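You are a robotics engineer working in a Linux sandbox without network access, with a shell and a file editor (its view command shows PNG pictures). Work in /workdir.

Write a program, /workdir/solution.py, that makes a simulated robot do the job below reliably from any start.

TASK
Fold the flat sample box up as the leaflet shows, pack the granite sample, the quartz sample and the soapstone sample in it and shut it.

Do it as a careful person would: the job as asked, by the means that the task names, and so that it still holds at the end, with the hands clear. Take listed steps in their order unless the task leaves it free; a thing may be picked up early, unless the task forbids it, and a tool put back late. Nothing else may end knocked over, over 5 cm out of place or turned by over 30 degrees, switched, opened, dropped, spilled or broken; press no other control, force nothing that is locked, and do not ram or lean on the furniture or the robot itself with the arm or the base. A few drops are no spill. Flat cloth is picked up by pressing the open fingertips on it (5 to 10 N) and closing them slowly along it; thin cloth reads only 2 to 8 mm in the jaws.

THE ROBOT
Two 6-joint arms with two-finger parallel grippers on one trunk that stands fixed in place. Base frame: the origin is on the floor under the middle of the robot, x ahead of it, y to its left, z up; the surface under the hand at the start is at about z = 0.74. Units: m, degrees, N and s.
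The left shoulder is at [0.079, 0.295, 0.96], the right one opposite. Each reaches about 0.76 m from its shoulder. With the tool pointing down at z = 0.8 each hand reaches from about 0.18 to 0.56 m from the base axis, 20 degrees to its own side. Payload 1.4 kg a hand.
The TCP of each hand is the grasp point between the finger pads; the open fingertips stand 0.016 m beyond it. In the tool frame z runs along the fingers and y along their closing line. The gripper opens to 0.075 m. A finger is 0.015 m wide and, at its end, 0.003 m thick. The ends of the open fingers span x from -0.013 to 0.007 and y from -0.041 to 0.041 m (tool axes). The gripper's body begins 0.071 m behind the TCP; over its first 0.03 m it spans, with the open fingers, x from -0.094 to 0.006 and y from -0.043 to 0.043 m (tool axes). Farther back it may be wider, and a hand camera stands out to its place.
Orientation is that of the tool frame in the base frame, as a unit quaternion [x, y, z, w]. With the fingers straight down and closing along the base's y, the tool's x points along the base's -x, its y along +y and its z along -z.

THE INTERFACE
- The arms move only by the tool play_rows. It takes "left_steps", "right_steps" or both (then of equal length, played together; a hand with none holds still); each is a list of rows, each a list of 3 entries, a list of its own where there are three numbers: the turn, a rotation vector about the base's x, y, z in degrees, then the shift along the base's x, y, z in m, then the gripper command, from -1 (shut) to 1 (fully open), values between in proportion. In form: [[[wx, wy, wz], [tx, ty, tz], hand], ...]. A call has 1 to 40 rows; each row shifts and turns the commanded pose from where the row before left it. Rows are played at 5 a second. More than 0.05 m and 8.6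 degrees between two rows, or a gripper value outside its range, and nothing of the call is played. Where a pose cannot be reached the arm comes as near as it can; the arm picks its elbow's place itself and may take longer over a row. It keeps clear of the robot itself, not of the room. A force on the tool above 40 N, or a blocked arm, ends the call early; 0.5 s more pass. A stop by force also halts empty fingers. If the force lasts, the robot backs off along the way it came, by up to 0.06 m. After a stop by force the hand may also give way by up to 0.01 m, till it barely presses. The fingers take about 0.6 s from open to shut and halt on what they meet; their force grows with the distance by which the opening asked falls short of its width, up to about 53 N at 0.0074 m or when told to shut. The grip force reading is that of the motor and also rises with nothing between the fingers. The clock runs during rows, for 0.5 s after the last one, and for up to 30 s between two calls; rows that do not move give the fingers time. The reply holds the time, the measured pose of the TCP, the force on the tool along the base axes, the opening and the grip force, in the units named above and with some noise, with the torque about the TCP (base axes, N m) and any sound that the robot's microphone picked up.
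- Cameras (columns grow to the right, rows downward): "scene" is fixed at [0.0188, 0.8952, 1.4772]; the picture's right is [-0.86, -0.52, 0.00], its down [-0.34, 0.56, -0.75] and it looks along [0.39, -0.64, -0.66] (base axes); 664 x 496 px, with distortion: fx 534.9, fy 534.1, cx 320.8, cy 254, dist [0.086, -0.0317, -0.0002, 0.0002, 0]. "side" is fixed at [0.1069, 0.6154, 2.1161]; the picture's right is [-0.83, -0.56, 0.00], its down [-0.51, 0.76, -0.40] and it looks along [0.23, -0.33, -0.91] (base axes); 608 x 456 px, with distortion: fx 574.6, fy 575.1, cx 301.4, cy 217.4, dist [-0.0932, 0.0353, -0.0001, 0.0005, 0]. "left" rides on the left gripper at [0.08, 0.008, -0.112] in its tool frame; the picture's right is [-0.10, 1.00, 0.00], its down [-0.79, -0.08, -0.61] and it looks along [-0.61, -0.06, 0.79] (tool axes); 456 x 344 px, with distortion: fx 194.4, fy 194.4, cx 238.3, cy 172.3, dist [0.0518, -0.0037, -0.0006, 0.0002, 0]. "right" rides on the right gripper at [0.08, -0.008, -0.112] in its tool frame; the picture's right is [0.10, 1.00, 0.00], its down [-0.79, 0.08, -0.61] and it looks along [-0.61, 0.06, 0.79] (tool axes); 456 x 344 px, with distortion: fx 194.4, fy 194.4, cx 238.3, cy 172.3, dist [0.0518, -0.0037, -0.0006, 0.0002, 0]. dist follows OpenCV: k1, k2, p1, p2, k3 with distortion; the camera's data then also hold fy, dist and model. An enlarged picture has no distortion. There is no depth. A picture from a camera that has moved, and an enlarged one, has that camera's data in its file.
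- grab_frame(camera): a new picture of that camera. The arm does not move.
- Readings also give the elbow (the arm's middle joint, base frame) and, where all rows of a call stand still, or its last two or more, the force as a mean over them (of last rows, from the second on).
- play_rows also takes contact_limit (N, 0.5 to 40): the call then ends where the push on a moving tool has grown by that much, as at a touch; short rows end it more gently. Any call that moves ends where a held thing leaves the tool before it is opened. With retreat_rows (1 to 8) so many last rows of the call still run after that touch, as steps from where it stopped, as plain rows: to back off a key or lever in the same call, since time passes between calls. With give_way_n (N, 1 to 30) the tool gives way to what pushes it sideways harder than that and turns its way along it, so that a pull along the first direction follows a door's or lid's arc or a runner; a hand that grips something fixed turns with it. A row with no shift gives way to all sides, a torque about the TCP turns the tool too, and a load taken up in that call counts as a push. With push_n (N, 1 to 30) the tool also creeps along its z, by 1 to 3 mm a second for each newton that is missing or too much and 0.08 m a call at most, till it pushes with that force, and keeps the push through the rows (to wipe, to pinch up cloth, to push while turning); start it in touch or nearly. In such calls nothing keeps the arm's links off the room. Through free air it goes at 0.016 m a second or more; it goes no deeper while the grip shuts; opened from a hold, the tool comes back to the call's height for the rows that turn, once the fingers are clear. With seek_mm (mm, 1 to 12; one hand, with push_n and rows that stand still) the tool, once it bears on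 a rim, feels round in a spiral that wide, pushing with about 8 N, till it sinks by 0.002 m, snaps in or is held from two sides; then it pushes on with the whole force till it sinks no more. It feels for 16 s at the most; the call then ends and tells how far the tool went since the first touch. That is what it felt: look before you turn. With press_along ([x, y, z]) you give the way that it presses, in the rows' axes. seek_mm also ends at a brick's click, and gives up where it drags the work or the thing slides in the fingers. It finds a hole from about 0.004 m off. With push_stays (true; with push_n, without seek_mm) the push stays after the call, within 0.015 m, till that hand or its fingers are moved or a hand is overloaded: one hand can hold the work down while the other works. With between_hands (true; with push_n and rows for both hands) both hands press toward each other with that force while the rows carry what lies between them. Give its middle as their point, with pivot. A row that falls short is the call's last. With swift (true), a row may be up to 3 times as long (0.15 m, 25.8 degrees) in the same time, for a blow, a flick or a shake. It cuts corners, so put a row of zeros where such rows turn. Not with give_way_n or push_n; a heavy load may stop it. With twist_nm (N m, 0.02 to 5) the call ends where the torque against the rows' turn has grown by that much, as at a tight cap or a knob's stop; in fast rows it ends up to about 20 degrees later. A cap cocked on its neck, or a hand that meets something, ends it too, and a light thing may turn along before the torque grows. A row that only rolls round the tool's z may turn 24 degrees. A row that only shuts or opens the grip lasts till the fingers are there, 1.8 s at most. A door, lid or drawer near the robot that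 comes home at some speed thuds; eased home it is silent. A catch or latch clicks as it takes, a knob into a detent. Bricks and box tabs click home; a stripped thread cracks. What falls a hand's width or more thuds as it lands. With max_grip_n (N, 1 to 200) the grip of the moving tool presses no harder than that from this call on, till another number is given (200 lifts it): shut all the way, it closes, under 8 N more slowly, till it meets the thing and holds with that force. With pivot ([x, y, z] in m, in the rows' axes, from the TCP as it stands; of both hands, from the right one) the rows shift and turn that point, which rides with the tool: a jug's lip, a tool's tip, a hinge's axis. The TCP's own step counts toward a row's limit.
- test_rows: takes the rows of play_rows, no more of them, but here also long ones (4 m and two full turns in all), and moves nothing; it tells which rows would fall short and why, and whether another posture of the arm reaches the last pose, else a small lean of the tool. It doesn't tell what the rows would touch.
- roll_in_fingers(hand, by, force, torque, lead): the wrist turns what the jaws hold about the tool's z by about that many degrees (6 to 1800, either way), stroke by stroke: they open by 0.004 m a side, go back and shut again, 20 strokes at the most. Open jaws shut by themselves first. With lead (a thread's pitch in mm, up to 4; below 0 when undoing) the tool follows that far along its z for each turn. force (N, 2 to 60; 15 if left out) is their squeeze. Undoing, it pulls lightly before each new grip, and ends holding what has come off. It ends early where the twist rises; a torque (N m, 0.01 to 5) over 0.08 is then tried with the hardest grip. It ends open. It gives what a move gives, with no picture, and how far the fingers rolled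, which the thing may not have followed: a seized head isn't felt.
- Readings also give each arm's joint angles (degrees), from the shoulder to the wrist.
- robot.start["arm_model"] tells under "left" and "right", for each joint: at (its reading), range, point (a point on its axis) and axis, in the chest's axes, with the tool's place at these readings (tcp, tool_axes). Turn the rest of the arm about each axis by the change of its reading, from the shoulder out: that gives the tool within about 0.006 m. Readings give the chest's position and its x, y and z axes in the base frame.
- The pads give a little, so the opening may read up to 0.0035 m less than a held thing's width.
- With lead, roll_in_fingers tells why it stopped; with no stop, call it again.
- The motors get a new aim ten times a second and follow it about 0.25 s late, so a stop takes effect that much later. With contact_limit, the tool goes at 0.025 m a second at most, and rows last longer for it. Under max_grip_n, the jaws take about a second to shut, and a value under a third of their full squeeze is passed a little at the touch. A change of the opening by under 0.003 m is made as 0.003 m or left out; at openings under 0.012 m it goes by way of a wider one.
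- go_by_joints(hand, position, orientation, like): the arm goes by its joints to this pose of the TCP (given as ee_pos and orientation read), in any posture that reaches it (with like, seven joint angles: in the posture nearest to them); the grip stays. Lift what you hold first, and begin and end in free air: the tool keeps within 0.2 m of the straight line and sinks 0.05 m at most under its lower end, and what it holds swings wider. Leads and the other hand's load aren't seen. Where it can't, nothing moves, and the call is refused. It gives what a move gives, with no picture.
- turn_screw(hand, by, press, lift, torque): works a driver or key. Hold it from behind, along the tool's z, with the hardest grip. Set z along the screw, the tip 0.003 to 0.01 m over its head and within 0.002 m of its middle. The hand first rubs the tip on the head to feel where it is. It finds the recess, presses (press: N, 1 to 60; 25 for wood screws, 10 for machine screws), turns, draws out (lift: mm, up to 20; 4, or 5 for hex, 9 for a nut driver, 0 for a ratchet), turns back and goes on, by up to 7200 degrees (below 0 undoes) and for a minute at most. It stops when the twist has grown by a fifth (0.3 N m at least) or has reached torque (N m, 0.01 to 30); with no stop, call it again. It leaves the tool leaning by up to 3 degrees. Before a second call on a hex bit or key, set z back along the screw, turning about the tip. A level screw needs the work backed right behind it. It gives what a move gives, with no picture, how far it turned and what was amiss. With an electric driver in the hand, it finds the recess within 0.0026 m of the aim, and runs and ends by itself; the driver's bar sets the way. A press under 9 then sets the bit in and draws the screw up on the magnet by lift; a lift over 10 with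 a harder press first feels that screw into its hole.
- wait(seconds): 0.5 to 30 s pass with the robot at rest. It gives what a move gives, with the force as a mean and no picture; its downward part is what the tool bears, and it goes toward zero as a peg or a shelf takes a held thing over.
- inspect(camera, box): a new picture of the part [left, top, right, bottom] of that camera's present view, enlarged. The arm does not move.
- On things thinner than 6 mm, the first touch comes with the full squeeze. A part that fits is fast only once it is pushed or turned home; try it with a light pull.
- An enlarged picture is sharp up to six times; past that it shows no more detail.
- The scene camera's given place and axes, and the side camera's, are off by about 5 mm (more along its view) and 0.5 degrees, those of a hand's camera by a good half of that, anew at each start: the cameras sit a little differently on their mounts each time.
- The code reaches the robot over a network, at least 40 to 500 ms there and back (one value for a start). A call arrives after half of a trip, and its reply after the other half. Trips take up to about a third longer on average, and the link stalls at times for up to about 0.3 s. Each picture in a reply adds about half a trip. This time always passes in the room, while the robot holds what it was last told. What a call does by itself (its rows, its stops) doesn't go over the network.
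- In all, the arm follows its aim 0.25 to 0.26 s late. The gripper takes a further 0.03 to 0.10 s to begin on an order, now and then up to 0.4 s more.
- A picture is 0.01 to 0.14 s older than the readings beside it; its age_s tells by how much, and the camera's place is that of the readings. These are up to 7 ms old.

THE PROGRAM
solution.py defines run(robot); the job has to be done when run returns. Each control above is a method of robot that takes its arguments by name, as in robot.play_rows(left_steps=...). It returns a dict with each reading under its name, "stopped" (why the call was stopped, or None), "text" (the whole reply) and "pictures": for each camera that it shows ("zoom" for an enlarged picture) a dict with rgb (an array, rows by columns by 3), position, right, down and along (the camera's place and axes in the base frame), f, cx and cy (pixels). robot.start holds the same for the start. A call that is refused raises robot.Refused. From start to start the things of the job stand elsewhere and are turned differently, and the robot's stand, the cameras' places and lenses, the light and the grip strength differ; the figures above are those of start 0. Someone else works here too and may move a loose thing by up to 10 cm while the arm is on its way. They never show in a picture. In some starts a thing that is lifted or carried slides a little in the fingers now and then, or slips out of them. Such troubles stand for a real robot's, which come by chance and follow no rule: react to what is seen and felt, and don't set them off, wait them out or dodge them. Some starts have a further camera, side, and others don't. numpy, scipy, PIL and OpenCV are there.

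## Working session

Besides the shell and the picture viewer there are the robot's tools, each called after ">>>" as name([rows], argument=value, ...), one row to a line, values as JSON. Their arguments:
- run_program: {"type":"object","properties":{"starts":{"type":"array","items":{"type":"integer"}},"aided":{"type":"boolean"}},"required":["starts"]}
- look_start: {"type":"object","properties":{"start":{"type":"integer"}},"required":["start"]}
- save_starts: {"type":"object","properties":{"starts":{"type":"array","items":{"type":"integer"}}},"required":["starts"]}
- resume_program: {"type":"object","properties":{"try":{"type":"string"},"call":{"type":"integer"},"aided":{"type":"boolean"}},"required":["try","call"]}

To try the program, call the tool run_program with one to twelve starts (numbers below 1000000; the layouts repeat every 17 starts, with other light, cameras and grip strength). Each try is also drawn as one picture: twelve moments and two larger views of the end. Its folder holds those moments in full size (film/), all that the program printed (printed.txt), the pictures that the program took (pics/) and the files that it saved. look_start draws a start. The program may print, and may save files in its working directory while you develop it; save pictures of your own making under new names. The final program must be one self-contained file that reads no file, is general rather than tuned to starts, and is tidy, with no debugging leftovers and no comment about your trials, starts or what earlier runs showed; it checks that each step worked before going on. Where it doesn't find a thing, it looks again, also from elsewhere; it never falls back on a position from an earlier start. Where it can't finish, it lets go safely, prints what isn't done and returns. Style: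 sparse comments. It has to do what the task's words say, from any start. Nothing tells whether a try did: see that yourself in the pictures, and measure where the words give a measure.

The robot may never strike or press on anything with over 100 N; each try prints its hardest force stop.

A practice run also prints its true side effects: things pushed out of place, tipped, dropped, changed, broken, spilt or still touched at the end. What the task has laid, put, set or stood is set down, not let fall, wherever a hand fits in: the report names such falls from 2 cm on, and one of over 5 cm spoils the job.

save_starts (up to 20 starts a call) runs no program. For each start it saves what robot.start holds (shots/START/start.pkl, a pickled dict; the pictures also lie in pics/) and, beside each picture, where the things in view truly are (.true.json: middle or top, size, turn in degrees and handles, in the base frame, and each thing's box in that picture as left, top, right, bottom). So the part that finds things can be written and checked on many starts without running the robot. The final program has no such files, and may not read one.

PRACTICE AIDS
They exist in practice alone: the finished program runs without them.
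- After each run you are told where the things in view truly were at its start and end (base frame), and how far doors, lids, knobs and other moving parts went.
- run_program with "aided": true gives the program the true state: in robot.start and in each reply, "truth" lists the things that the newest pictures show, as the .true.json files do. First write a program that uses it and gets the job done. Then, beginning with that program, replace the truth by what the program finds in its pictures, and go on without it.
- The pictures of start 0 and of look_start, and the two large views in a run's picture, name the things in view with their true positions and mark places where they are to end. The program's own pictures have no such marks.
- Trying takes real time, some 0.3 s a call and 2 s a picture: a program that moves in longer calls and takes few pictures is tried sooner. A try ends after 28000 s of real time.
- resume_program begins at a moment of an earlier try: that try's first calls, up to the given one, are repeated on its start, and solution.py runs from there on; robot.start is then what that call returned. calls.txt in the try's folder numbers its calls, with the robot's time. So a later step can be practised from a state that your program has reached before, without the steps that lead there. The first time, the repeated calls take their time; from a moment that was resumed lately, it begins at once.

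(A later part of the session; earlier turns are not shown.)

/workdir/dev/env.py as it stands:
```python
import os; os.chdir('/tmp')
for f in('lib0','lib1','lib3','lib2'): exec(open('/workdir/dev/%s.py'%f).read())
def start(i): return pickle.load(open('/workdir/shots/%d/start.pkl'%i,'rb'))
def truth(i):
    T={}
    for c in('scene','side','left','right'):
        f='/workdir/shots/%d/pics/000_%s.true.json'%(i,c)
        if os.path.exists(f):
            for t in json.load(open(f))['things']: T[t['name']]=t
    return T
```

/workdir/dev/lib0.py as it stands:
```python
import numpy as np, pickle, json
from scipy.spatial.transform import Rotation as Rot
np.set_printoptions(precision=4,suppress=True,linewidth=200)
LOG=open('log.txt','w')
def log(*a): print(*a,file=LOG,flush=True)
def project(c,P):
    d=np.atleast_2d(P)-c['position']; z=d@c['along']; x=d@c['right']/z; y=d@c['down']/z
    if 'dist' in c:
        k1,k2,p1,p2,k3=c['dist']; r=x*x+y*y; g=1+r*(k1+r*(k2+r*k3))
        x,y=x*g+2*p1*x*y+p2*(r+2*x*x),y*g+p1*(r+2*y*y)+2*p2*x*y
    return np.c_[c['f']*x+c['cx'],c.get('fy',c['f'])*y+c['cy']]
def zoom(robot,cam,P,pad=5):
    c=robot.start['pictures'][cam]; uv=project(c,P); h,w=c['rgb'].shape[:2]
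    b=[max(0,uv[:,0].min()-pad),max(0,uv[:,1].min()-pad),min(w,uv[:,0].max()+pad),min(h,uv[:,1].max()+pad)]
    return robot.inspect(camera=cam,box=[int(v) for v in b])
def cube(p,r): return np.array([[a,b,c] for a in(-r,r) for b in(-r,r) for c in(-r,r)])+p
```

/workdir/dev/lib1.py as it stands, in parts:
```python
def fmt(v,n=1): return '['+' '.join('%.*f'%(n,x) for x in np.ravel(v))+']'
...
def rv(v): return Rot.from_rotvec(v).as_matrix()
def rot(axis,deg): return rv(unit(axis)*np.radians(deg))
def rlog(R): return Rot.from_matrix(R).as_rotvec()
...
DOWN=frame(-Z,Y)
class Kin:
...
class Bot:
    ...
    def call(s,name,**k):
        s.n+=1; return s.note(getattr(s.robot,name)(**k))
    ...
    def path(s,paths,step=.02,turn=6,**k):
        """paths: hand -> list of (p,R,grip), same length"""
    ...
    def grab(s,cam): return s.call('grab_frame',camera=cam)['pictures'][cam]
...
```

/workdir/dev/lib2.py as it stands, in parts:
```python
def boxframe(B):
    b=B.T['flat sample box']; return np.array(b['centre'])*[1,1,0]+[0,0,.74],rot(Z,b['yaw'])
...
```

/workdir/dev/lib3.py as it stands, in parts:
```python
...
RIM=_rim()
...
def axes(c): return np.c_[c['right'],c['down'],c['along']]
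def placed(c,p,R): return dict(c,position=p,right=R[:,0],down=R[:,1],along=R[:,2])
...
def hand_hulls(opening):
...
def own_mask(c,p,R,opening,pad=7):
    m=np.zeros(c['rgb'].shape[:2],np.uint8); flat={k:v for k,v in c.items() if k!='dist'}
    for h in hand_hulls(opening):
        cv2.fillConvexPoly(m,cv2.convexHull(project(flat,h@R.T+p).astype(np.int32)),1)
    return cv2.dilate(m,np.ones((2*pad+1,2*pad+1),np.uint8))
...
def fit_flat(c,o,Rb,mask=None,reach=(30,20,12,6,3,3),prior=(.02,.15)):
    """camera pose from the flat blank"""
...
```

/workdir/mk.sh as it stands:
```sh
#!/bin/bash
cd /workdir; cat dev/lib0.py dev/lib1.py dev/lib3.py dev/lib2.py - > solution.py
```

```bash
cd /workdir; cat > dev/lib4.py <<'E'
class Arm:
    """six-joint arm: turn, three pitch joints, wrist yaw, roll"""
    REF=np.radians([0,0,90,0,90,0])
    def __init__(s,start,hand):
        k=Kin(start,hand); s.lim=k.lim; s.p0,s.R0,s.pt,s.ax=k.chain(s.REF); s.hand=hand; P=s.pt
        s.ax=np.round(s.ax); s.R0=np.round(s.R0); s.pt[:,1]=P[0,1]; s.p0[1]=P[0,1]
        s.wrist=s.R0.T@(np.array([P[4,0],P[0,1],P[3,2]])-s.p0)
        s.l1=P[2,2]-P[1,2]; f=P[3]-P[2]; s.l2=np.hypot(f[0],f[2]); s.bend=np.arctan2(f[2],f[0]); s.l3=P[4,0]-P[3,0]
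    def chain(s,q):
        R=np.eye(3); t=np.zeros(3); P=[];A=[]
        for p,a,d in zip(s.pt,s.ax,q-s.REF):
            P.append(R@p+t); A.append(R@a)
            K=np.array([[0,-a[2],a[1]],[a[2],0,-a[0]],[-a[1],a[0],0]]); Q=np.eye(3)+np.sin(d)*K+(1-np.cos(d))*K@K
            t=R@(p-Q@p)+t; R=R@Q
        return R@s.p0+t,R@s.R0,np.array(P),np.array(A)
    def jac(s,q):
        p,R,P,A=s.chain(q); return np.r_[np.cross(A,p-P).T,A.T]
    def ik(s,p,R,q=None):
        W=p+R@s.wrist; d=W-s.pt[0]; az=np.arctan2(d[1],d[0]); r=np.array([np.cos(az),np.sin(az),0]); t=np.array([-r[1],r[0],0]); z=R[:,2]
        yaw=np.arcsin(np.clip(z@t,-1,1)); pitch=np.arctan2(-z[2],z@r)
        if pitch<-np.pi/2: pitch+=2*np.pi
        a=np.hypot(d[0],d[1])-(s.pt[1,0]-s.pt[0,0])-s.l3*np.cos(pitch); b=W[2]-s.pt[1,2]+s.l3*np.sin(pitch); L=np.hypot(a,b)
        c=(L*L-s.l1**2-s.l2**2)/(2*s.l1*s.l2); el=np.arccos(np.clip(c,-1,1))
        q2=np.arctan2(a,b)-np.arctan2(s.l2*np.sin(el),s.l1+s.l2*np.cos(el)); q3=el+s.bend
        n=r*np.sin(pitch)+Z*np.cos(pitch); roll=np.arctan2(np.cross(-n,R[:,0])@z,-n@R[:,0])
        q=np.array([az*s.ax[0,2],q2,q3,pitch-q2-q3+np.pi/2,np.pi/2+yaw*s.ax[4,2],roll*s.ax[5,0]])
        m=np.degrees(min(np.minimum(q-s.lim[:,0],s.lim[:,1]-q).min(),el-.15))
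        return q,(m if c<1 else -9-100*(c-1))
E
sed -i 's#dev/lib3.py dev/lib2.py#dev/lib3.py dev/lib2.py dev/lib4.py#' mk.sh; sed -i "s/'lib2')/'lib2','lib4')/" dev/env.py
cat > /tmp/t.py <<'E'
exec(open('/workdir/dev/env.py').read())
st=start(3); rg=np.random.default_rng(0)
for h in('left','right'):
    A=Arm(st,h); K=Kin(st,h); E=[]
    for i in range(300):
        q=np.radians([0,40,90,30,90,0])+rg.uniform(-1,1,6)*np.radians([60,30,40,50,70,110]); p,R=A.chain(q)[:2]
        E.append(np.r_[np.degrees(A.ik(p,R)[0]-q),1000*(K.chain(q)[0]-p)])
    print(np.percentile(np.abs(E),90,axis=0),A.wrist)
E
python3 /tmp/t.py
```

```text
[0.0007 0.0093 0.009  0.0012 0.0004 0.0007 0.1819 0.2439 0.0607] [-0.044   0.     -0.1663]
[0.0091 0.0131 0.0198 0.017  0.0056 0.0102 0.202  0.2461 0.0154] [-0.044   0.     -0.1663]
```

```bash
cd /workdir; ./mk.sh <<'E'
def run(robot):
    B=Bot(robot); A={h:Arm(robot.start,h) for h in B.cmd}; o,Rb=boxframe(B); rg=np.random.default_rng(int(o[0]*1000))
    HULL=np.vstack(hand_hulls(.075)+[np.array([[.095,y,z] for y in(-.03,.03) for z in(-.09,-.14)])]); RP=np.vstack([p[m==''] for p,n,m in RIM.values()])@Rb.T+o
    def clear(h,q):
        p,R=A[h].chain(q)[:2]; P=HULL@R.T+p; P=np.vstack([P,p+R@A[h].wrist+cube(0,.05)])
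        return P[:,2].min()>.785 and not ((P[:,0]>.5)&(P[:,1]>.2)&(P[:,2]<1.0)).any() and not ((P[:,0]<.18)&(P[:,2]<.98)).any()
    def route(h,q0,q1): return [q0+(q1-q0)*t for t in np.linspace(0,1,int(abs(q1-q0).max()/.08)+2)[1:]]
    def travel(h,q1): B.path({h:[A[h].chain(q)[:2]+(None,) for q in route(h,A[h].ik(*B.cmd[h])[0],q1)]},step=.045,turn=8)
    park={'left':(np.array([.28,.5,.98]),DOWN),'right':(np.array([.28,-.42,.98]),DOWN)}
    for h in('right','left'): travel(h,A[h].ik(*park[h])[0])
    D=[]
    for h in B.cmd:
        c=robot.start['pictures'][h]; p0,R0=np.array(robot.start[h+'_ee_pos']),Rot.from_quat(robot.start[h+'_orientation']).as_matrix()
        cp,cR=R0.T@(c['position']-p0),R0.T@axes(c); n=0
        while n<22:
            p=o+Rb@[rg.uniform(-.18,.18),rg.uniform(-.15,.25),rg.uniform(.06,.16)]; a=rg.uniform(0,6.28)
            R=rot([np.cos(a),np.sin(a),0],rg.uniform(0,55))@rot(Z,rg.uniform(-180,180))@DOWN
            q,m=A[h].ik(p,R)
            if m<6 or not all(clear(h,x) for x in route(h,A[h].ik(*B.cmd[h])[0],q)): continue
            k=placed(c,p+R@cp,R@cR); uv=project(k,RP); d=RP-k['position']; ok=(uv>10).all(1)&(uv<[446,334]).all(1)&(d@k['along']>.5*np.linalg.norm(d,axis=1))
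            if ok.mean()<.75: continue
            travel(h,q); B.call('wait',seconds=.6); k=B.grab(h); n+=1
            D.append(dict(h=h,pic=k,r={a:b for a,b in B.r.items() if a.startswith(h)},cmd=B.cmd[h]))
        travel(h,A[h].ik(*park[h])[0])
    pickle.dump((D,o,Rb,robot.start['pictures'],B.grab('scene'),B.grab('side'),B.T),open('cal.pkl','wb'))
E
```

```text
(no output)
```

>>> run_program(starts=[12,5,10], aided=true)

```text
start 12: the program ran to its end; ended at 275 s after 138 calls; force stops 0; side effects: none; picture: runs/019_start12/film.png
truly, at the start (base frame, m): flat sample box middle [0.352, 0.138, 0.741], turned -81.0 degrees; granite sample middle [0.375, -0.08, 0.764], turned -4.0 degrees; flat sample box inside top [0.354, 0.138, 0.743], turned -81.0 degrees; quartz sample middle [0.453, -0.089, 0.764], turned -9.0 degrees; soapstone sample middle [0.53, -0.097, 0.764], turned -5.0 degrees; stone sample board middle [0.453, -0.089, 0.747], turned -6.0 degrees; flat sample box right front ear middle [0.268, 0.004, 0.741], turned to 0.0 degrees (shut 90.0, open 0.0); flat sample box right side middle [0.371, 0.021, 0.741], turned to 0.0 degrees (shut 90.0, open 0.0); flat sample box front wall middle [0.25, 0.121, 0.741], turned to -0.0 degrees (shut 90.0, open 0.0); flat sample box wall top middle [0.226, 0.117, 0.741], turned to -0.0 degrees (shut 90.0, open 0.0); flat sample box inner wall middle [0.202, 0.113, 0.741], turned to -0.0 degrees (shut 90.0, open 0.0); flat sample box left side middle [0.333, 0.254, 0.741], turned to 0.0 degrees (shut 90.0, open 0.0); flat sample box right back ear middle [0.473, 0.038, 0.741], turned to 0.0 degrees (shut 90.0, open 0.0); flat sample box left front ear middle [0.229, 0.237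, 0.741], turned to 0.0 degrees (shut 90.0, open 0.0); flat sample box back wall middle [0.454, 0.154, 0.741], turned to -0.0 degrees (shut 90.0, open 0.0); flat sample box left back ear middle [0.435, 0.27, 0.741], turned to 0.0 degrees (shut 90.0, open 0.0)
truly, at the end (base frame, m): flat sample box middle [0.352, 0.138, 0.741], turned -81.0 degrees; granite sample middle [0.375, -0.08, 0.764], turned -4.0 degrees; flat sample box inside top [0.354, 0.138, 0.743], turned -81.0 degrees; quartz sample middle [0.453, -0.089, 0.764], turned -9.0 degrees; soapstone sample middle [0.53, -0.097, 0.764], turned -5.0 degrees; flat sample box left side middle [0.333, 0.254, 0.741], turned to 0.0 degrees (shut 90.0, open 0.0); flat sample box left front ear middle [0.229, 0.237, 0.741], turned to 0.0 degrees (shut 90.0, open 0.0); flat sample box left back ear middle [0.435, 0.27, 0.741], turned to 0.0 degrees (shut 90.0, open 0.0); scrap tray middle [0.6, -0.295, 0.753], turned -90.0 degrees; flat sample box left lid wing middle [0.536, 0.277, 0.741], turned to 0.0 degrees (shut 90.0, open 0.0); stone sample board middle [0.453, -0.089, 0.747], turned -6.0 degrees; flat sample box front wall middle [0.25, 0.121, 0.741], turned to -0.0 degrees (shut 90.0, open 0.0)
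truly, parts that move: flat sample box right front ear turns from 90 (shut) to 0 (open) degrees: 0 at the start, 0 to 0 on the way, 0 at the end; flat sample box right side turns from 90 (shut) to 0 (open) degrees: 0 at the start, 0 to 0 on the way, 0 at the end; flat sample box front wall turns from 90 (shut) to 0 (open) degrees: -0 at the start, -0 to -0 on the way, -0 at the end; flat sample box wall top turns from 90 (shut) to 0 (open) degrees: -0 at the start, -0 to -0 on the way, -0 at the end; flat sample box inner wall turns from 90 (shut) to 0 (open) degrees: -0 at the start, -0 to -0 on the way, -0 at the end; flat sample box left side turns from 90 (shut) to 0 (open) degrees: 0 at the start, 0 to 0 on the way, 0 at the end; flat sample box right back ear turns from 90 (shut) to 0 (open) degrees: 0 at the start, 0 to 0 on the way, 0 at the end; flat sample box left front ear turns from 90 (shut) to 0 (open) degrees: 0 at the start, 0 to 0 on the way, 0 at the end

start 5: the program ran to its end; ended at 258 s after 138 calls; force stops 0; side effects: none; picture: runs/019_start5/film.png
truly, at the start (base frame, m): flat sample box middle [0.427, 0.203, 0.741], turned -82.0 degrees; granite sample middle [0.448, -0.008, 0.764], turned -106.0 degrees; flat sample box inside top [0.429, 0.203, 0.743], turned -82.0 degrees; quartz sample middle [0.424, -0.082, 0.764], turned -111.0 degrees; soapstone sample middle [0.4, -0.157, 0.764], turned -107.0 degrees; stone sample board middle [0.424, -0.082, 0.747], turned -108.0 degrees; flat sample box wall top middle [0.3, 0.186, 0.741], turned to -0.0 degrees (shut 90.0, open 0.0); flat sample box inner wall middle [0.276, 0.182, 0.741], turned to 0.0 degrees (shut 90.0, open 0.0); flat sample box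 front wall middle [0.325, 0.189, 0.741], turned to -0.0 degrees (shut 90.0, open 0.0); flat sample box right front ear middle [0.339, 0.072, 0.741], turned to -0.0 degrees (shut 90.0, open 0.0); flat sample box right side middle [0.443, 0.086, 0.741], turned to 0.0 degrees (shut 90.0, open 0.0); flat sample box left front ear middle [0.307, 0.306, 0.741], turned to -0.0 degrees (shut 90.0, open 0.0); flat sample box left side middle [0.411, 0.32, 0.741], turned to 0.0 degrees (shut 90.0, open 0.0); flat sample box back wall middle [0.53, 0.217, 0.741], turned to -0.0 degrees (shut 90.0, open 0.0); flat sample box right back ear middle [0.545, 0.1, 0.741], turned to 0.0 degrees (shut 90.0, open 0.0); flat sample box left back ear middle [0.513, 0.334, 0.741], turned to 0.0 degrees (shut 90.0, open 0.0)
truly, at the end (base frame, m): flat sample box middle [0.427, 0.203, 0.741], turned -82.0 degrees; granite sample middle [0.448, -0.008, 0.764], turned -106.0 degrees; flat sample box inside top [0.429, 0.203, 0.743], turned -82.0 degrees; quartz sample middle [0.424, -0.082, 0.764], turned -111.0 degrees; soapstone sample middle [0.4, -0.157, 0.764], turned -107.0 degrees; flat sample box left front ear middle [0.307, 0.306, 0.741], turned to -0.0 degrees (shut 90.0, open 0.0); flat sample box left side middle [0.411, 0.32, 0.741], turned to 0.0 degrees (shut 90.0, open 0.0); flat sample box left back ear middle [0.513, 0.334, 0.741], turned to 0.0 degrees (shut 90.0, open 0.0); flat sample box front wall middle [0.325, 0.189, 0.741], turned to -0.0 degrees (shut 90.0, open 0.0); flat sample box wall top middle [0.3, 0.186, 0.741], turned to -0.0 degrees (shut 90.0, open 0.0); flat sample box inner wall middle [0.276, 0.182, 0.741], turned to 0.0 degrees (shut 90.0, open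 0.0); stone sample board middle [0.424, -0.082, 0.747], turned -108.0 degrees; flat sample box left lid wing middle [0.615, 0.338, 0.741], turned to 0.0 degrees (shut 90.0, open 0.0); flat sample box back wall middle [0.53, 0.217, 0.741], turned to -0.0 degrees (shut 90.0, open 0.0)
truly, parts that move: flat sample box wall top turns from 90 (shut) to 0 (open) degrees: -0 at the start, -0 to -0 on the way, -0 at the end; flat sample box inner wall turns from 90 (shut) to 0 (open) degrees: 0 at the start, 0 to 0 on the way, 0 at the end; flat sample box front wall turns from 90 (shut) to 0 (open) degrees: -0 at the start, -0 to -0 on the way, -0 at the end; flat sample box right front ear turns from 90 (shut) to 0 (open) degrees: -0 at the start, -0 to -0 on the way, -0 at the end; flat sample box right side turns from 90 (shut) to 0 (open) degrees: 0 at the start, 0 to 0 on the way, 0 at the end; flat sample box left front ear turns from 90 (shut) to 0 (open) degrees: -0 at the start, -0 to -0 on the way, -0 at the end; flat sample box left side turns from 90 (shut) to 0 (open) degrees: 0 at the start, 0 to 0 on the way, 0 at the end; flat sample box back wall turns from 90 (shut) to 0 (open) degrees: -0 at the start, -0 to -0 on the way, -0 at the end

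start 10: the program ran to its end; ended at 243 s after 138 calls; force stops 0; side effects: none; picture: runs/019_start10/film.png
truly, at the start (base frame, m): flat sample box middle [0.441, 0.18, 0.741], turned -87.0 degrees; granite sample middle [0.319, -0.104, 0.764], turned -1.0 degrees; flat sample box inside top [0.443, 0.181, 0.743], turned -87.0 degrees; quartz sample middle [0.397, -0.108, 0.764], turned -6.0 degrees; soapstone sample middle [0.475, -0.112, 0.764], turned -2.0 degrees; flat sample box wall top middle [0.313, 0.174, 0.741], turned to -0.0 degrees (shut 90.0, open 0.0); flat sample box inner wall middle [0.289, 0.173, 0.741], turned to 0.0 degrees (shut 90.0, open 0.0); flat sample box front wall middle [0.338, 0.176, 0.741], turned to -0.0 degrees (shut 90.0, open 0.0); flat sample box right front ear middle [0.342, 0.058, 0.741], turned to -0.0 degrees (shut 90.0, open 0.0); flat sample box left front ear middle [0.33, 0.293, 0.741], turned to -0.0 degrees (shut 90.0, open 0.0); flat sample box right side middle [0.447, 0.062, 0.741], turned to 0.0 degrees (shut 90.0, open 0.0); flat sample box left side middle [0.436, 0.299, 0.741], turned to 0.0 degrees (shut 90.0, open 0.0); flat sample box back wall middle [0.544, 0.185, 0.741], turned to -0.0 degrees (shut 90.0, open 0.0); flat sample box right back ear middle [0.549, 0.068, 0.741], turned to 0.0 degrees (shut 90.0, open 0.0); stone sample board middle [0.397, -0.108, 0.747], turned -3.0 degrees; flat sample box left back ear middle [0.538, 0.303, 0.741], turned to 0.0 degrees (shut 90.0, open 0.0)
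truly, at the end (base frame, m): flat sample box middle [0.441, 0.18, 0.741], turned -87.0 degrees; granite sample middle [0.319, -0.104, 0.764], turned -1.0 degrees; flat sample box inside top [0.443, 0.181, 0.743], turned -87.0 degrees; quartz sample middle [0.397, -0.108, 0.764], turned -6.0 degrees; soapstone sample middle [0.475, -0.112, 0.764], turned -2.0 degrees; flat sample box left front ear middle [0.33, 0.293, 0.741], turned to -0.0 degrees (shut 90.0, open 0.0); flat sample box left side middle [0.436, 0.299, 0.741], turned to 0.0 degrees (shut 90.0, open 0.0); flat sample box left back ear middle [0.538, 0.303, 0.741], turned to 0.0 degrees (shut 90.0, open 0.0); flat sample box wall top middle [0.313, 0.174, 0.741], turned to -0.0 degrees (shut 90.0, open 0.0); flat sample box inner wall middle [0.289, 0.173, 0.741], turned to 0.0 degrees (shut 90.0, open 0.0); flat sample box front wall middle [0.338, 0.176, 0.741], turned to -0.0 degrees (shut 90.0, open 0.0); stone sample board middle [0.397, -0.108, 0.747], turned -3.0 degrees; scrap tray middle [0.6, -0.245, 0.753], turned -90.0 degrees
truly, parts that move: flat sample box wall top turns from 90 (shut) to 0 (open) degrees: -0 at the start, -0 to -0 on the way, -0 at the end; flat sample box inner wall turns from 90 (shut) to 0 (open) degrees: 0 at the start, 0 to 0 on the way, 0 at the end; flat sample box front wall turns from 90 (shut) to 0 (open) degrees: -0 at the start, -0 to -0 on the way, -0 at the end; flat sample box right front ear turns from 90 (shut) to 0 (open) degrees: -0 at the start, -0 to -0 on the way, -0 at the end; flat sample box left front ear turns from 90 (shut) to 0 (open) degrees: -0 at the start, -0 to -0 on the way, -0 at the end; flat sample box right side turns from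 90 (shut) to 0 (open) degrees: 0 at the start, 0 to 0 on the way, 0 at the end; flat sample box left side turns from 90 (shut) to 0 (open) degrees: 0 at the start, 0 to 0 on the way, 0 at the end; flat sample box back wall turns from 90 (shut) to 0 (open) degrees: -0 at the start, -0 to -0 on the way, -0 at the end
```

```bash
cd /workdir; ls -la runs/02*/cal.pkl runs/019*/cal.pkl; cat runs/019*/log.txt runs/02*/log.txt
```

```text
-rw-r--r-- 1 agent agent 25337931 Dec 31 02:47 runs/019_start10/cal.pkl
-rw-r--r-- 1 agent agent 25338201 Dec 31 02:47 runs/019_start12/cal.pkl
-rw-r--r-- 1 agent agent 25337918 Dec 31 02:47 runs/019_start5/cal.pklls: cannot access 'runs/02*/cal.pkl': No such file or directory
cat: 'runs/02*/log.txt': No such file or directory
```

```bash
cd /workdir; cat > /tmp/t.py <<'E'
exec(open('/workdir/dev/env.py').read())
out={}
for s in (12,5,10):
    D,o,Rb,*_=pickle.load(open('/workdir/runs/019_start%d/cal.pkl'%s,'rb')); st=start(s); L=[]
    for d in D:
        h=d['h']; r=d['r']; c=d['pic']; p=np.array(r[h+'_ee_pos']); R=Rot.from_quat(r[h+'_orientation']).as_matrix()
        k,n,N,sd=fit_flat(c,o,Rb,own_mask(c,p,R,r[h+'_opening']))
        dR=axes(k)@axes(c).T; pt=k['position']+dR@(p-c['position']); A=Arm(st,h); q=A.ik(p,R)[0]
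        L.append(dict(h=h,q=q,qr=np.radians(np.array(r[h+'_joint angles'])[[0,1,3,4,5,6]]),qc=A.ik(*d['cmd'])[0],cp=R.T@(c['position']-p),cR=R.T@axes(c),kp=k['position'],kR=axes(k),n=n,N=N,sd=sd,p=p,R=R))
        if s==12: print(h[0],fmt(np.degrees(q),0),n,N,'dp',fmt((pt-p)*1000),'dq',fmt(np.degrees(A.ik(pt,dR@R)[0]-q)),'lag',fmt(np.degrees(L[-1]['qc']-q)),fmt(L[-1]['cp']*1000))
    out[s]=(L,o,Rb)
pickle.dump(out,open('/workdir/dev/cal.pkl','wb'))
E
python3 /tmp/t.py
```

```text
l [32 24 105 76 100 37] 185 438 dp [9.8 2.7 0.0] dq [-1.1 1.9 -2.5 0.9 0.6 -2.0] lag [0.2 0.7 0.3 -0.4 0.5 0.3] [81.6 7.7 -110.7]
l [8 31 105 53 46 66] 144 421 dp [1.5 5.7 -5.6] dq [-0.8 1.6 -1.1 1.0 0.4 -2.7] lag [-0.1 0.6 -0.5 -0.6 -0.6 0.6] [81.4 7.8 -110.5]
l [25 31 102 52 90 -44] 114 361 dp [4.7 -3.7 -0.5] dq [0.1 1.4 -2.2 1.2 -0.6 -1.1] lag [0.1 -0.3 -0.2 -0.5 0.4 -0.8] [80.7 7.8 -110.8]
l [27 -6 146 18 111 -67] 195 480 dp [3.5 -5.5 -2.8] dq [0.4 1.9 -1.4 0.4 -0.8 -1.1] lag [0.3 -0.8 0.8 -0.9 0.4 -0.6] [80.6 8.4 -110.5]
l [6 2 138 3 94 -82] 180 380 dp [1.3 -10.5 -1.3] dq [1.6 0.8 -1.1 1.4 -0.0 -0.4] lag [-0.4 0.6 -0.3 -1.3 -0.6 -0.4] [80.9 8.1 -110.5]
l [29 17 129 26 122 -83] 180 397 dp [0.8 -5.1 -4.6] dq [0.5 1.4 -1.2 1.0 -0.7 -0.8] lag [0.6 0.9 -0.7 0.6 0.8 0.0] [80.7 8.0 -111.4]
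l [30 33 97 53 88 93] 194 402 dp [2.6 12.4 -0.1] dq [-1.8 0.3 -0.4 1.1 0.1 -3.0] lag [0.3 0.8 -0.7 0.6 -0.4 0.6] [82.0 7.8 -110.7]
l [46 33 97 65 109 84] 173 414 dp [6.2 9.0 1.3] dq [-1.6 0.3 -0.6 0.6 0.6 -2.6] lag [0.3 0.4 0.7 -0.1 0.5 -0.2] [81.5 7.6 -111.0]
l [27 32 83 65 95 -77] 212 394 dp [-1.2 -6.8 -2.0] dq [0.7 1.0 -1.2 1.0 -0.6 -0.8] lag [-0.3 -0.8 0.3 -0.1 -0.4 -0.7] [80.6 8.5 -111.0]
l [35 14 115 52 89 -6] 224 397 dp [7.6 1.6 -0.8] dq [-0.9 1.5 -1.7 0.6 -0.2 -2.3] lag [0.3 -0.5 0.3 -0.1 -0.4 0.3] [80.5 7.9 -110.6]
l [12 4 133 8 87 -99] 228 447 dp [-2.3 -8.5 -3.7] dq [1.1 0.5 -0.1 0.4 -0.4 -0.6] lag [-0.2 -0.6 0.7 -0.8 -0.3 -0.5] [80.8 8.2 -110.5]
l [44 26 99 54 105 52] 188 358 dp [8.0 8.2 0.6] dq [-1.6 0.9 -1.3 0.9 0.0 -3.0] lag [0.4 0.9 -0.7 0.5 0.5 0.7] [81.3 7.4 -110.8]
l [30 15 118 42 96 81] 213 373 dp [1.7 9.6 -0.1] dq [-1.6 0.5 -0.7 1.1 0.0 -3.1] lag [-0.5 -0.4 0.3 -0.5 -0.8 0.1] [81.4 7.1 -110.8]
l [6 28 109 60 84 -22] 151 452 dp [10.4 -3.3 -4.6] dq [0.2 2.8 -3.1 0.7 -0.8 -1.7] lag [-0.3 0.7 -0.6 0.5 -0.2 -0.4] [80.9 7.7 -110.8]
l [31 35 96 68 78 37] 158 400 dp [9.5 7.1 -2.7] dq [-1.6 1.6 -1.8 0.8 0.5 -2.6] lag [0.3 0.6 -0.3 0.4 -0.5 0.3] [81.5 7.5 -110.7]
l [24 19 115 50 91 44] 126 407 dp [6.6 5.0 0.4] dq [-1.1 1.5 -2.1 1.3 0.2 -2.5] lag [-0.1 -0.7 0.6 -0.7 0.6 0.2] [81.5 7.4 -110.5]
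l [27 29 102 60 80 66] 174 461 dp [6.5 9.4 -1.6] dq [-1.6 1.2 -1.3 1.0 0.5 -2.8] lag [0.4 0.8 -0.6 0.5 -0.5 0.6] [81.7 7.8 -110.6]
l [27 40 78 78 86 101] 233 370 dp [0.5 8.8 1.1] dq [-1.1 0.2 -0.3 1.0 0.4 -2.5] lag [-0.2 0.6 -0.5 0.4 0.3 0.1] [82.0 7.8 -110.7]
l [28 27 102 66 95 55] 156 411 dp [7.9 6.4 0.2] dq [-1.4 1.5 -2.1 1.1 0.5 -2.4] lag [0.2 -1.0 0.5 -0.4 0.3 -0.4] [81.4 7.6 -110.8]
l [36 38 85 52 88 94] 100 367 dp [2.1 14.1 -2.1] dq [-1.6 -0.1 0.4 0.8 0.2 -2.8] lag [0.3 1.1 -1.3 -0.2 -0.2 0.4] [81.8 7.6 -110.5]
l [31 38 78 72 97 -64] 172 345 dp [-1.2 -5.2 -2.8] dq [0.4 0.3 -0.1 -0.2 -0.9 -1.0] lag [-0.2 -0.8 -0.1 0.1 0.5 -0.4] [80.7 8.1 -110.9]
l [45 25 108 54 112 84] 237 384 dp [5.8 10.2 1.5] dq [-1.9 0.3 -0.6 0.8 0.2 -3.1] lag [0.2 -1.0 0.9 -0.7 0.2 0.2] [81.4 7.6 -110.8]
r [54 17 121 10 99 -17] 287 479 dp [4.6 -18.2 -6.4] dq [-2.2 1.1 -1.5 4.5 -0.4 -0.6] lag [0.0 0.9 0.1 -0.8 0.0 0.0] [80.0 -8.0 -112.0]
r [63 49 70 60 112 -49] 213 480 dp [10.5 -15.2 2.5] dq [-1.9 2.0 -3.4 4.9 0.9 -0.1] lag [0.2 0.9 -0.8 0.5 0.6 -0.3] [80.5 -7.7 -112.2]
r [45 48 76 52 51 43] 128 406 dp [1.6 -10.2 -0.1] dq [-0.9 2.2 -4.0 7.0 1.0 -0.0] lag [-0.2 0.1 0.3 -0.3 -0.6 0.6] [80.5 -7.6 -112.0]
r [48 39 74 77 86 -27] 117 480 dp [2.6 -10.5 1.5] dq [-0.8 2.4 -3.0 4.2 1.8 1.6] lag [0.2 -0.7 -0.6 0.7 0.5 -0.3] [80.5 -7.4 -112.0]
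r [55 43 73 65 91 -13] 195 480 dp [6.6 -16.7 3.8] dq [-1.9 1.8 -3.1 5.3 0.8 -0.2] lag [0.2 0.5 -0.1 0.0 0.4 0.5] [80.2 -7.5 -112.2]
r [49 44 75 56 89 -33] 193 480 dp [4.6 -15.5 1.7] dq [-1.6 2.4 -4.1 5.9 0.5 -0.3] lag [-0.2 0.8 0.6 -0.5 -0.4 -0.3] [80.3 -7.3 -112.3]
r [53 50 71 57 86 80] 141 333 dp [2.8 -12.5 -1.1] dq [-1.0 2.0 -3.4 5.6 0.8 0.9] lag [0.4 0.9 -0.5 0.2 -0.3 0.8] [80.4 -8.3 -112.5]
r [53 64 38 81 96 -71] 131 394 dp [6.4 -12.6 1.9] dq [-1.0 7.5 -14.4 10.5 1.6 0.7] lag [-0.0 0.1 0.7 -0.4 0.4 -0.5] [80.1 -7.1 -111.8]
r [40 51 63 78 65 -12] 49 480 dp [-6.2 -4.9 1.0] dq [1.2 -2.8 3.9 -1.9 2.9 -0.1] lag [-0.1 -1.0 0.6 -0.7 -0.4 0.6] [80.8 -7.7 -112.2]
r [40 41 84 39 63 53] 138 395 dp [-0.9 -12.5 -5.4] dq [-1.0 1.4 -1.7 4.9 0.4 0.3] lag [0.2 -0.8 0.4 -0.5 -0.4 0.7] [80.1 -7.8 -112.1]
r [36 43 89 44 48 45] 181 458 dp [0.3 -7.9 1.1] dq [-0.7 1.6 -3.3 6.4 1.0 0.2] lag [-0.1 0.5 0.9 -0.3 -0.7 0.0] [80.7 -8.1 -111.7]
r [32 55 56 63 62 -45] 273 480 dp [-0.7 -11.7 -1.8] dq [-0.8 4.2 -7.5 7.9 1.0 0.3] lag [-0.2 0.3 0.4 -0.2 0.3 -0.4] [80.2 -7.3 -111.9]
r [32 47 65 60 70 -82] 258 480 dp [1.5 -10.7 -4.0] dq [-0.8 4.4 -7.3 7.3 0.9 0.6] lag [0.1 -1.1 0.7 -0.5 0.2 -0.2] [79.8 -7.3 -112.2]
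r [34 38 86 69 59 -1] 134 453 dp [2.7 -9.7 4.4] dq [-1.2 2.6 -4.0 5.9 1.2 0.3] lag [0.5 -1.3 1.0 -0.1 -0.4 0.7] [80.5 -8.0 -112.0]
r [43 36 96 49 81 11] 157 480 dp [1.0 -14.4 7.5] dq [-1.1 1.1 -2.9 6.1 1.7 0.5] lag [0.7 -0.9 0.6 -0.6 0.3 0.4] [80.7 -8.2 -112.2]
r [48 39 79 60 89 1] 165 480 dp [3.1 -14.1 4.5] dq [-1.3 2.1 -3.8 5.9 1.1 0.3] lag [0.5 0.9 -0.9 0.4 0.5 -0.2] [80.2 -8.0 -112.0]
r [42 36 79 46 90 -29] 229 424 dp [-2.1 -12.9 -3.5] dq [-0.9 2.1 -3.2 5.4 0.6 0.5] lag [-0.3 -1.1 -0.0 -0.9 0.1 -0.4] [80.3 -8.0 -112.0]
r [43 51 56 69 72 79] 245 391 dp [0.8 -10.4 -2.1] dq [-0.7 2.3 -4.1 5.8 0.8 1.0] lag [0.5 0.7 -0.4 0.2 -0.4 0.7] [80.5 -8.0 -111.7]
r [59 42 72 60 82 107] 246 466 dp [5.2 -12.4 -6.4] dq [-1.0 2.1 -2.9 5.0 0.8 0.7] lag [0.6 -1.1 0.7 -0.6 0.4 0.5] [80.4 -8.3 -112.2]
r [52 33 99 36 53 105] 148 340 dp [5.7 -11.4 -8.3] dq [-1.6 1.6 -1.4 4.4 -0.3 -0.6] lag [-0.1 -0.9 0.6 -0.9 -0.5 -0.2] [80.5 -8.4 -112.0]
r [53 49 54 76 98 41] 163 366 dp [2.3 -13.6 0.1] dq [-1.1 2.2 -3.4 5.1 0.7 0.6] lag [0.5 0.8 -0.4 0.2 0.4 -0.1] [80.1 -8.1 -112.0]
r [44 35 98 23 69 104] 204 400 dp [-0.3 -7.9 -8.4] dq [-0.5 1.5 -2.2 5.0 0.5 0.8] lag [-0.1 -0.9 0.4 -0.4 -0.6 0.6] [80.4 -7.9 -112.1]
```

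```bash
cd /workdir; cat > /tmp/t.py <<'E'
exec(open('/workdir/dev/env.py').read())
from scipy.optimize import least_squares
out=pickle.load(open('/workdir/dev/cal.pkl','rb')); st=start(12); AR={h:Arm(st,h) for h in('left','right')}
def grav(A,q):
    p,R,P,ax=A.chain(q); W=p+R@A.wrist
    pts=[(1,.6,(P[1]+P[2])/2),(2,1.0,(P[2]+P[3])/2),(3,.45,(P[3]+W)/2+(P[4]-W)*.7),(4,.4,W),(5,.75,W+R@[.01,0,.07])]
    return np.array([sum(np.cross(c-P[j],-Z*9.81*m)@ax[j] for k,m,c in pts if k>=j) for j in range(6)])
CP={'left':np.array([.08,.008,-.112]),'right':np.array([.08,-.008,-.112])}
for s,(L,o,Rb) in out.items():
  for h in AR:
    A=AR[h]; D=[d for d in L if d['h']==h and d['n']>.3*d['N']]
    for d in D: d['g']=grav(A,d['q']); d['sg']=np.tanh(np.degrees(d['qc']-d['q'])/.15)
    def res(x,mode):
        E=[]
        for d in D:
            q=d['q']+np.radians(x[:6]+(x[12:18]*d['g'] if mode>0 else 0)+(x[18:24]*d['sg'] if mode>1 else 0)); p,R=A.chain(q)[:2]
            cp=p+R@(d['cp']+x[6:9]/1000); cR=R@rv(np.radians(x[9:12]))@d['cR']
            tip=p+R@[0,0,.016]; t2=d['kp']+d['kR']@cR.T@(tip-cp)
            E.append(np.r_[(t2-tip)*1000,2*np.degrees(rlog(d['kR']@cR.T))])
        return np.array(E)
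    for mode in(0,1,2):
        pr=np.r_[[3]*6,[2]*3,[.3]*3,[1]*6,[.5]*6]
        r=least_squares(lambda x:np.r_[res(x,mode).ravel(),x/pr],np.zeros(24),loss='soft_l1'); x=r.x
        print(s,h[0],mode,len(D),'rms',fmt(res(x,mode).std(0)*[1,1,1,.5,.5,.5],2),'off',fmt(x[:6]),'cam',fmt(x[6:12]),'C',fmt(x[12:18],2) if mode else '','B',fmt(x[18:],2) if mode>1 else '')
print(np.array([d['g'] for d in D[:5]]))
E
python3 /tmp/t.py
```

```text
12 l 0 21 rms [1.22 1.93 0.97 0.17 0.21 0.22] off [-0.5 0.5 -0.6 1.0 -0.4 -1.8] cam [-7.8 0.6 1.4 -0.1 -0.5 -0.0] C  B 
12 l 1 21 rms [0.89 1.84 0.85 0.20 0.19 0.21] off [-0.4 0.4 -1.6 1.2 -0.4 -1.8] cam [-7.8 0.9 2.5 -0.3 -0.5 -0.0] C [0.00 -0.01 0.19 0.49 0.03 0.04] B 
12 l 2 21 rms [0.76 1.20 0.83 0.20 0.19 0.14] off [-0.4 0.7 -1.9 1.0 -0.3 -1.8] cam [-7.2 1.0 1.4 -0.2 -0.5 -0.0] C [-0.00 -0.02 0.27 0.25 0.29 -0.00] B [-0.30 -0.02 -0.00 -0.01 -0.03 -0.06]
12 r 0 19 rms [2.26 2.80 2.11 0.32 0.34 0.24] off [-0.9 1.8 -2.8 4.8 0.8 0.6] cam [0.9 -2.3 -1.0 0.1 0.3 0.1] C  B 
12 r 1 19 rms [1.56 2.52 2.16 0.55 0.25 0.26] off [-1.0 2.8 -2.1 4.6 0.9 0.5] cam [1.3 -2.6 -0.6 0.0 0.2 0.1] C [0.00 -0.09 -0.19 1.42 -1.36 0.02] B 
12 r 2 19 rms [1.29 2.56 1.95 0.48 0.29 0.14] off [-1.0 3.0 -1.7 4.6 0.8 0.4] cam [2.1 -2.3 -1.9 0.1 0.2 0.1] C [0.00 -0.07 -0.29 0.96 -0.60 -0.01] B [-0.25 -0.13 -0.09 -0.22 0.09 -0.01]
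5 l 0 17 rms [1.17 1.48 1.92 0.31 0.33 0.24] off [-0.5 -0.6 1.4 -1.2 -1.0 2.0] cam [-1.6 -0.7 -3.0 0.2 -0.2 0.0] C  B 
5 l 1 17 rms [0.87 1.42 1.38 0.33 0.35 0.23] off [-0.6 -2.8 1.0 -0.9 -1.1 1.9] cam [-1.9 -1.0 -1.2 0.2 -0.1 0.0] C [-0.00 0.24 0.07 0.75 0.41 0.04] B 
5 l 2 17 rms [0.79 1.14 1.37 0.34 0.33 0.16] off [-0.5 -2.9 1.0 -0.9 -1.1 1.9] cam [-1.7 -0.7 -1.3 0.2 -0.1 0.0] C [-0.00 0.26 0.08 0.72 0.15 -0.00] B [-0.19 -0.04 0.01 0.04 -0.17 -0.05]
5 r 0 19 rms [1.15 1.19 1.62 0.27 0.31 0.18] off [1.1 0.2 0.2 -0.9 2.1 -0.2] cam [-5.5 1.7 0.4 -0.2 -0.1 -0.1] C  B 
5 r 1 19 rms [1.20 1.02 1.31 0.26 0.35 0.18] off [1.2 -0.5 -1.1 -1.1 2.1 -0.2] cam [-5.7 1.4 0.6 -0.2 -0.1 -0.1] C [0.00 0.06 0.27 0.32 -0.31 0.08] B 
5 r 2 19 rms [0.76 0.77 1.25 0.32 0.28 0.17] off [1.1 -0.0 -1.4 -1.0 2.1 -0.2] cam [-5.1 1.7 -0.6 -0.2 -0.1 -0.1] C [0.00 0.03 0.31 0.09 -0.37 0.05] B [-0.18 0.05 0.03 -0.03 -0.15 -0.05]
10 l 0 17 rms [2.31 3.45 1.75 0.25 0.28 0.19] off [-1.1 1.5 -3.7 5.7 -1.5 -1.6] cam [-2.2 2.3 6.4 -0.1 -0.3 -0.1] C  B 
10 l 1 17 rms [1.61 3.44 1.40 0.31 0.34 0.21] off [-1.1 1.3 -4.8 5.8 -1.6 -1.5] cam [-2.4 2.5 7.7 -0.2 -0.3 -0.1] C [0.00 0.01 0.19 1.62 -0.17 0.09] B 
10 l 2 17 rms [1.14 3.19 1.20 0.28 0.43 0.27] off [-0.9 2.5 -5.0 5.5 -1.8 -1.5] cam [-1.8 2.4 5.1 -0.3 -0.2 -0.1] C [0.00 -0.10 0.22 1.00 -0.64 -0.02] B [-0.48 -0.03 -0.09 -0.28 -0.27 -0.03]
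10 r 0 17 rms [4.42 4.00 2.52 0.45 0.35 0.25] off [1.8 -2.4 5.6 -7.4 1.2 -0.2] cam [3.5 2.0 0.2 -0.6 -0.7 -0.1] C  B 
10 r 1 17 rms [3.40 3.73 1.83 0.57 0.43 0.25] off [1.8 -5.6 1.6 -7.0 1.1 -0.1] cam [2.3 1.4 2.5 -0.3 -0.7 -0.1] C [-0.00 0.21 0.92 -1.77 0.39 0.18] B 
10 r 2 17 rms [2.89 3.65 1.91 0.61 0.44 0.28] off [1.9 -3.8 -0.2 -6.9 1.0 -0.0] cam [2.3 1.0 1.4 -0.2 -0.7 -0.0] C [-0.00 0.06 1.22 -2.16 0.84 0.18] B [-0.20 0.11 -0.11 -0.04 0.06 -0.05]
[[ 0.     11.9383  5.9402  0.7879  0.0895 -0.0337]
 [ 0.     12.2636  5.3402  0.1646 -0.0009 -0.0019]
 [ 0.     11.5335  5.1288  0.0372 -0.0542  0.0006]
 [ 0.     12.0321  5.3907  0.2288 -0.1631  0.0139]
 [ 0.     10.2403  5.4087  0.4881  0.2193 -0.0245]]
```

```bash
cd /workdir; python3 - <<'E'
s=open('/tmp/t.py').read()
s=s.replace("p,R=A.chain(q)[:2]\n","p,R=A.chain(q)[:2]; p=p+x[24:27]/1000; Q=rv(np.radians(x[27:30])); p=o+Q@(p-o); R=Q@R\n").replace("np.zeros(24)","np.zeros(30)").replace("[.5]*6]","[.5]*6,[10]*3,[.3]*3]").replace("'C',fmt","'T',fmt(x[24:]),'C',fmt").replace("np.r_[[3]*6","np.r_[[5]*6")
open('/tmp/t.py','w').write(s)
E
python3 /tmp/t.py | head -18
```

```text
12 l 0 21 rms [1.18 1.14 0.98 0.19 0.21 0.19] off [0.2 -0.1 1.2 0.1 -0.6 -1.2] cam [-7.1 1.0 -1.1 -0.0 -0.4 -0.0] T [8.8 1.7 1.0 0.2 -0.4 -0.0] C  B 
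12 l 1 21 rms [0.88 0.95 0.92 0.24 0.22 0.17] off [0.2 -1.9 0.9 1.0 -0.7 -1.3] cam [-7.1 1.1 0.1 -0.1 -0.3 -0.0] T [10.0 1.2 -1.9 0.2 -0.5 -0.0] C [-0.00 0.16 -0.02 0.72 0.82 0.04] B 
12 l 2 21 rms [0.53 0.77 0.87 0.23 0.20 0.09] off [0.1 -1.4 0.1 1.5 -0.6 -1.3] cam [-6.9 0.9 -0.2 -0.1 -0.3 -0.0] T [7.3 1.6 -3.5 0.1 -0.5 -0.0] C [0.00 0.13 0.00 0.60 0.59 0.01] B [-0.23 -0.05 -0.02 -0.03 -0.07 -0.06 7.31 1.64 -3.49 0.12 -0.46 -0.02]
12 r 0 19 rms [1.24 0.86 1.54 0.31 0.23 0.19] off [0.1 -0.1 1.3 2.9 0.7 1.6] cam [2.1 -2.0 -1.2 -0.0 0.1 0.1] T [15.6 2.1 2.7 -0.1 -0.2 0.0] C  B 
12 r 1 19 rms [1.00 0.88 1.36 0.32 0.20 0.17] off [0.1 -1.3 0.0 2.7 0.6 1.6] cam [2.2 -2.0 -0.9 -0.0 0.2 0.1] T [17.0 2.9 2.0 -0.1 -0.3 0.0] C [0.00 0.07 0.35 0.32 0.49 0.08] B 
12 r 2 19 rms [0.79 0.68 1.21 0.34 0.24 0.07] off [0.1 -1.6 0.1 3.2 0.4 1.6] cam [2.7 -2.2 -2.3 0.0 0.2 0.1] T [17.1 3.0 -0.8 -0.2 -0.5 0.0] C [-0.00 0.11 0.25 0.25 0.58 0.03] B [-0.16 -0.07 0.02 -0.06 -0.03 -0.03 17.10 3.00 -0.81 -0.19 -0.54 0.05]
5 l 0 17 rms [0.80 1.48 1.03 0.32 0.34 0.20] off [-0.4 -0.2 1.3 -1.3 -1.8 2.1] cam [-2.0 -0.9 -2.6 0.3 -0.1 0.0] T [2.1 5.0 3.0 0.9 -0.7 -0.0] C  B 
5 l 1 17 rms [0.66 1.32 1.00 0.34 0.35 0.20] off [-0.4 -2.8 1.7 -0.9 -1.6 2.1] cam [-2.0 -1.0 -1.2 0.3 -0.0 0.0] T [2.7 3.5 0.1 0.6 -0.3 -0.0] C [-0.00 0.21 -0.01 0.75 0.56 0.01] B 
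5 l 2 17 rms [0.46 0.95 0.87 0.35 0.32 0.09] off [-0.3 -2.2 1.1 -0.7 -1.8 2.2] cam [-1.8 -0.9 -1.1 0.3 -0.0 0.0] T [1.0 5.3 -0.5 0.8 -0.3 -0.0] C [-0.00 0.16 0.01 0.62 0.31 -0.05] B [-0.25 0.01 0.03 -0.00 -0.15 -0.07 1.00 5.29 -0.54 0.81 -0.26 -0.03]
5 r 0 19 rms [1.10 1.13 1.19 0.23 0.20 0.15] off [0.5 0.8 0.5 -1.3 1.3 -0.6] cam [-5.7 1.2 0.6 -0.2 -0.1 -0.0] T [-0.6 2.4 6.6 -0.2 -0.8 -0.0] C  B 
5 r 1 19 rms [1.09 0.95 1.05 0.26 0.20 0.15] off [0.5 -0.6 -0.3 -1.4 1.4 -0.7] cam [-5.8 1.1 1.0 -0.1 -0.1 -0.0] T [-1.0 3.7 3.2 -0.2 -0.6 -0.0] C [0.00 0.07 0.24 0.42 0.09 0.12] B 
5 r 2 19 rms [0.51 0.59 1.02 0.25 0.14 0.10] off [0.4 0.3 -0.8 -1.3 1.2 -0.6] cam [-5.2 1.4 0.1 -0.2 -0.1 -0.1] T [-1.3 1.9 4.2 -0.4 -0.8 -0.0] C [-0.00 0.05 0.19 0.31 0.00 0.06] B [-0.20 -0.01 0.04 0.02 -0.10 -0.05 -1.27 1.87 4.18 -0.36 -0.79 -0.02]
10 l 0 17 rms [0.90 1.18 0.75 0.24 0.20 0.16] off [-0.3 -0.3 2.0 1.8 -1.9 -0.8] cam [-0.8 2.9 -3.7 0.0 -0.4 -0.1] T [17.8 1.7 2.6 0.7 -0.0 -0.0] C  B 
10 l 1 17 rms [0.68 1.08 0.61 0.23 0.22 0.15] off [-0.4 -2.0 1.4 2.6 -1.8 -0.9] cam [-1.1 3.0 -2.4 -0.0 -0.3 -0.1] T [18.3 1.0 0.5 0.5 -0.1 -0.0] C [0.00 0.18 0.04 0.80 0.99 0.10] B 
10 l 2 17 rms [0.58 0.83 0.52 0.24 0.21 0.08] off [-0.4 -2.1 1.4 3.0 -1.9 -0.9] cam [-0.9 3.1 -3.1 -0.0 -0.3 -0.1] T [17.6 1.1 -1.8 0.6 -0.1 -0.0] C [0.00 0.19 -0.04 0.77 0.74 0.03] B [-0.22 -0.09 -0.03 -0.05 -0.08 -0.01 17.63 1.10 -1.79 0.55 -0.13 -0.02]
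10 r 0 17 rms [1.28 1.51 0.77 0.46 0.20 0.20] off [-0.3 2.2 -1.4 -4.7 -0.3 -1.9] cam [-0.6 0.1 4.6 -0.1 -0.3 -0.0] T [-24.2 -1.4 12.3 -0.2 -1.1 -0.1] C  B 
10 r 1 17 rms [1.21 1.24 0.58 0.53 0.18 0.19] off [-0.3 -1.6 -1.6 -3.4 -0.1 -1.8] cam [-1.0 0.2 5.9 -0.0 -0.3 -0.0] T [-23.2 -0.6 -0.5 -0.2 -0.9 -0.1] C [0.00 0.17 0.06 0.34 -0.27 -0.02] B 
10 r 2 17 rms [0.83 1.34 0.57 0.45 0.17 0.15] off [-0.0 -0.6 -2.3 -3.6 -0.1 -1.6] cam [-0.4 -0.1 4.2 -0.1 -0.3 0.0] T [-22.2 -2.4 -0.1 -0.3 -0.9 -0.1] C [0.00 0.12 0.16 0.04 -0.10 -0.03] B [-0.16 0.04 0.03 -0.05 0.02 -0.07 -22.24 -2.36 -0.08 -0.32 -0.89 -0.06]
```

```bash
cd /workdir; cat > /tmp/t.py <<'E'
exec(open('/workdir/dev/env.py').read())
ims=[]
for s,h,i in ((12,'left',3),(12,'right',25),(5,'right',30),(10,'left',5)):
    D=pickle.load(open('/workdir/runs/019_start%d/cal.pkl'%s,'rb'))[0]; d=D[i]; r=d['r']; c=d['pic']; p=np.array(r[h+'_ee_pos']); R=Rot.from_quat(r[h+'_orientation']).as_matrix()
    im=cv2.resize(c['rgb'],None,fx=4,fy=4,interpolation=cv2.INTER_CUBIC)
    for H in hand_hulls(r[h+'_opening'])[:5]:
        for u,v in (project(c,H@R.T+p)+.5)*4-.5: cv2.circle(im,(int(u),int(v)),3,(255,0,0),-1)
    ims.append(im[560:1376:1,400:1500]); print(c.keys())
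cv2.imwrite('/tmp/a.png',cv2.resize(np.vstack([np.hstack(ims[:2]),np.hstack(ims[2:])])[...,::-1],None,fx=.7,fy=.7,interpolation=cv2.INTER_AREA))
E
python3 /tmp/t.py
```

```text
dict_keys(['position', 'right', 'down', 'along', 'f', 'cx', 'cy', 'fy', 'dist', 'model', 'age_s', 'rgb'])
dict_keys(['position', 'right', 'down', 'along', 'f', 'cx', 'cy', 'fy', 'dist', 'model', 'age_s', 'rgb'])
dict_keys(['position', 'right', 'down', 'along', 'f', 'cx', 'cy', 'fy', 'dist', 'model', 'age_s', 'rgb'])
dict_keys(['position', 'right', 'down', 'along', 'f', 'cx', 'cy', 'fy', 'dist', 'model', 'age_s', 'rgb'])
```

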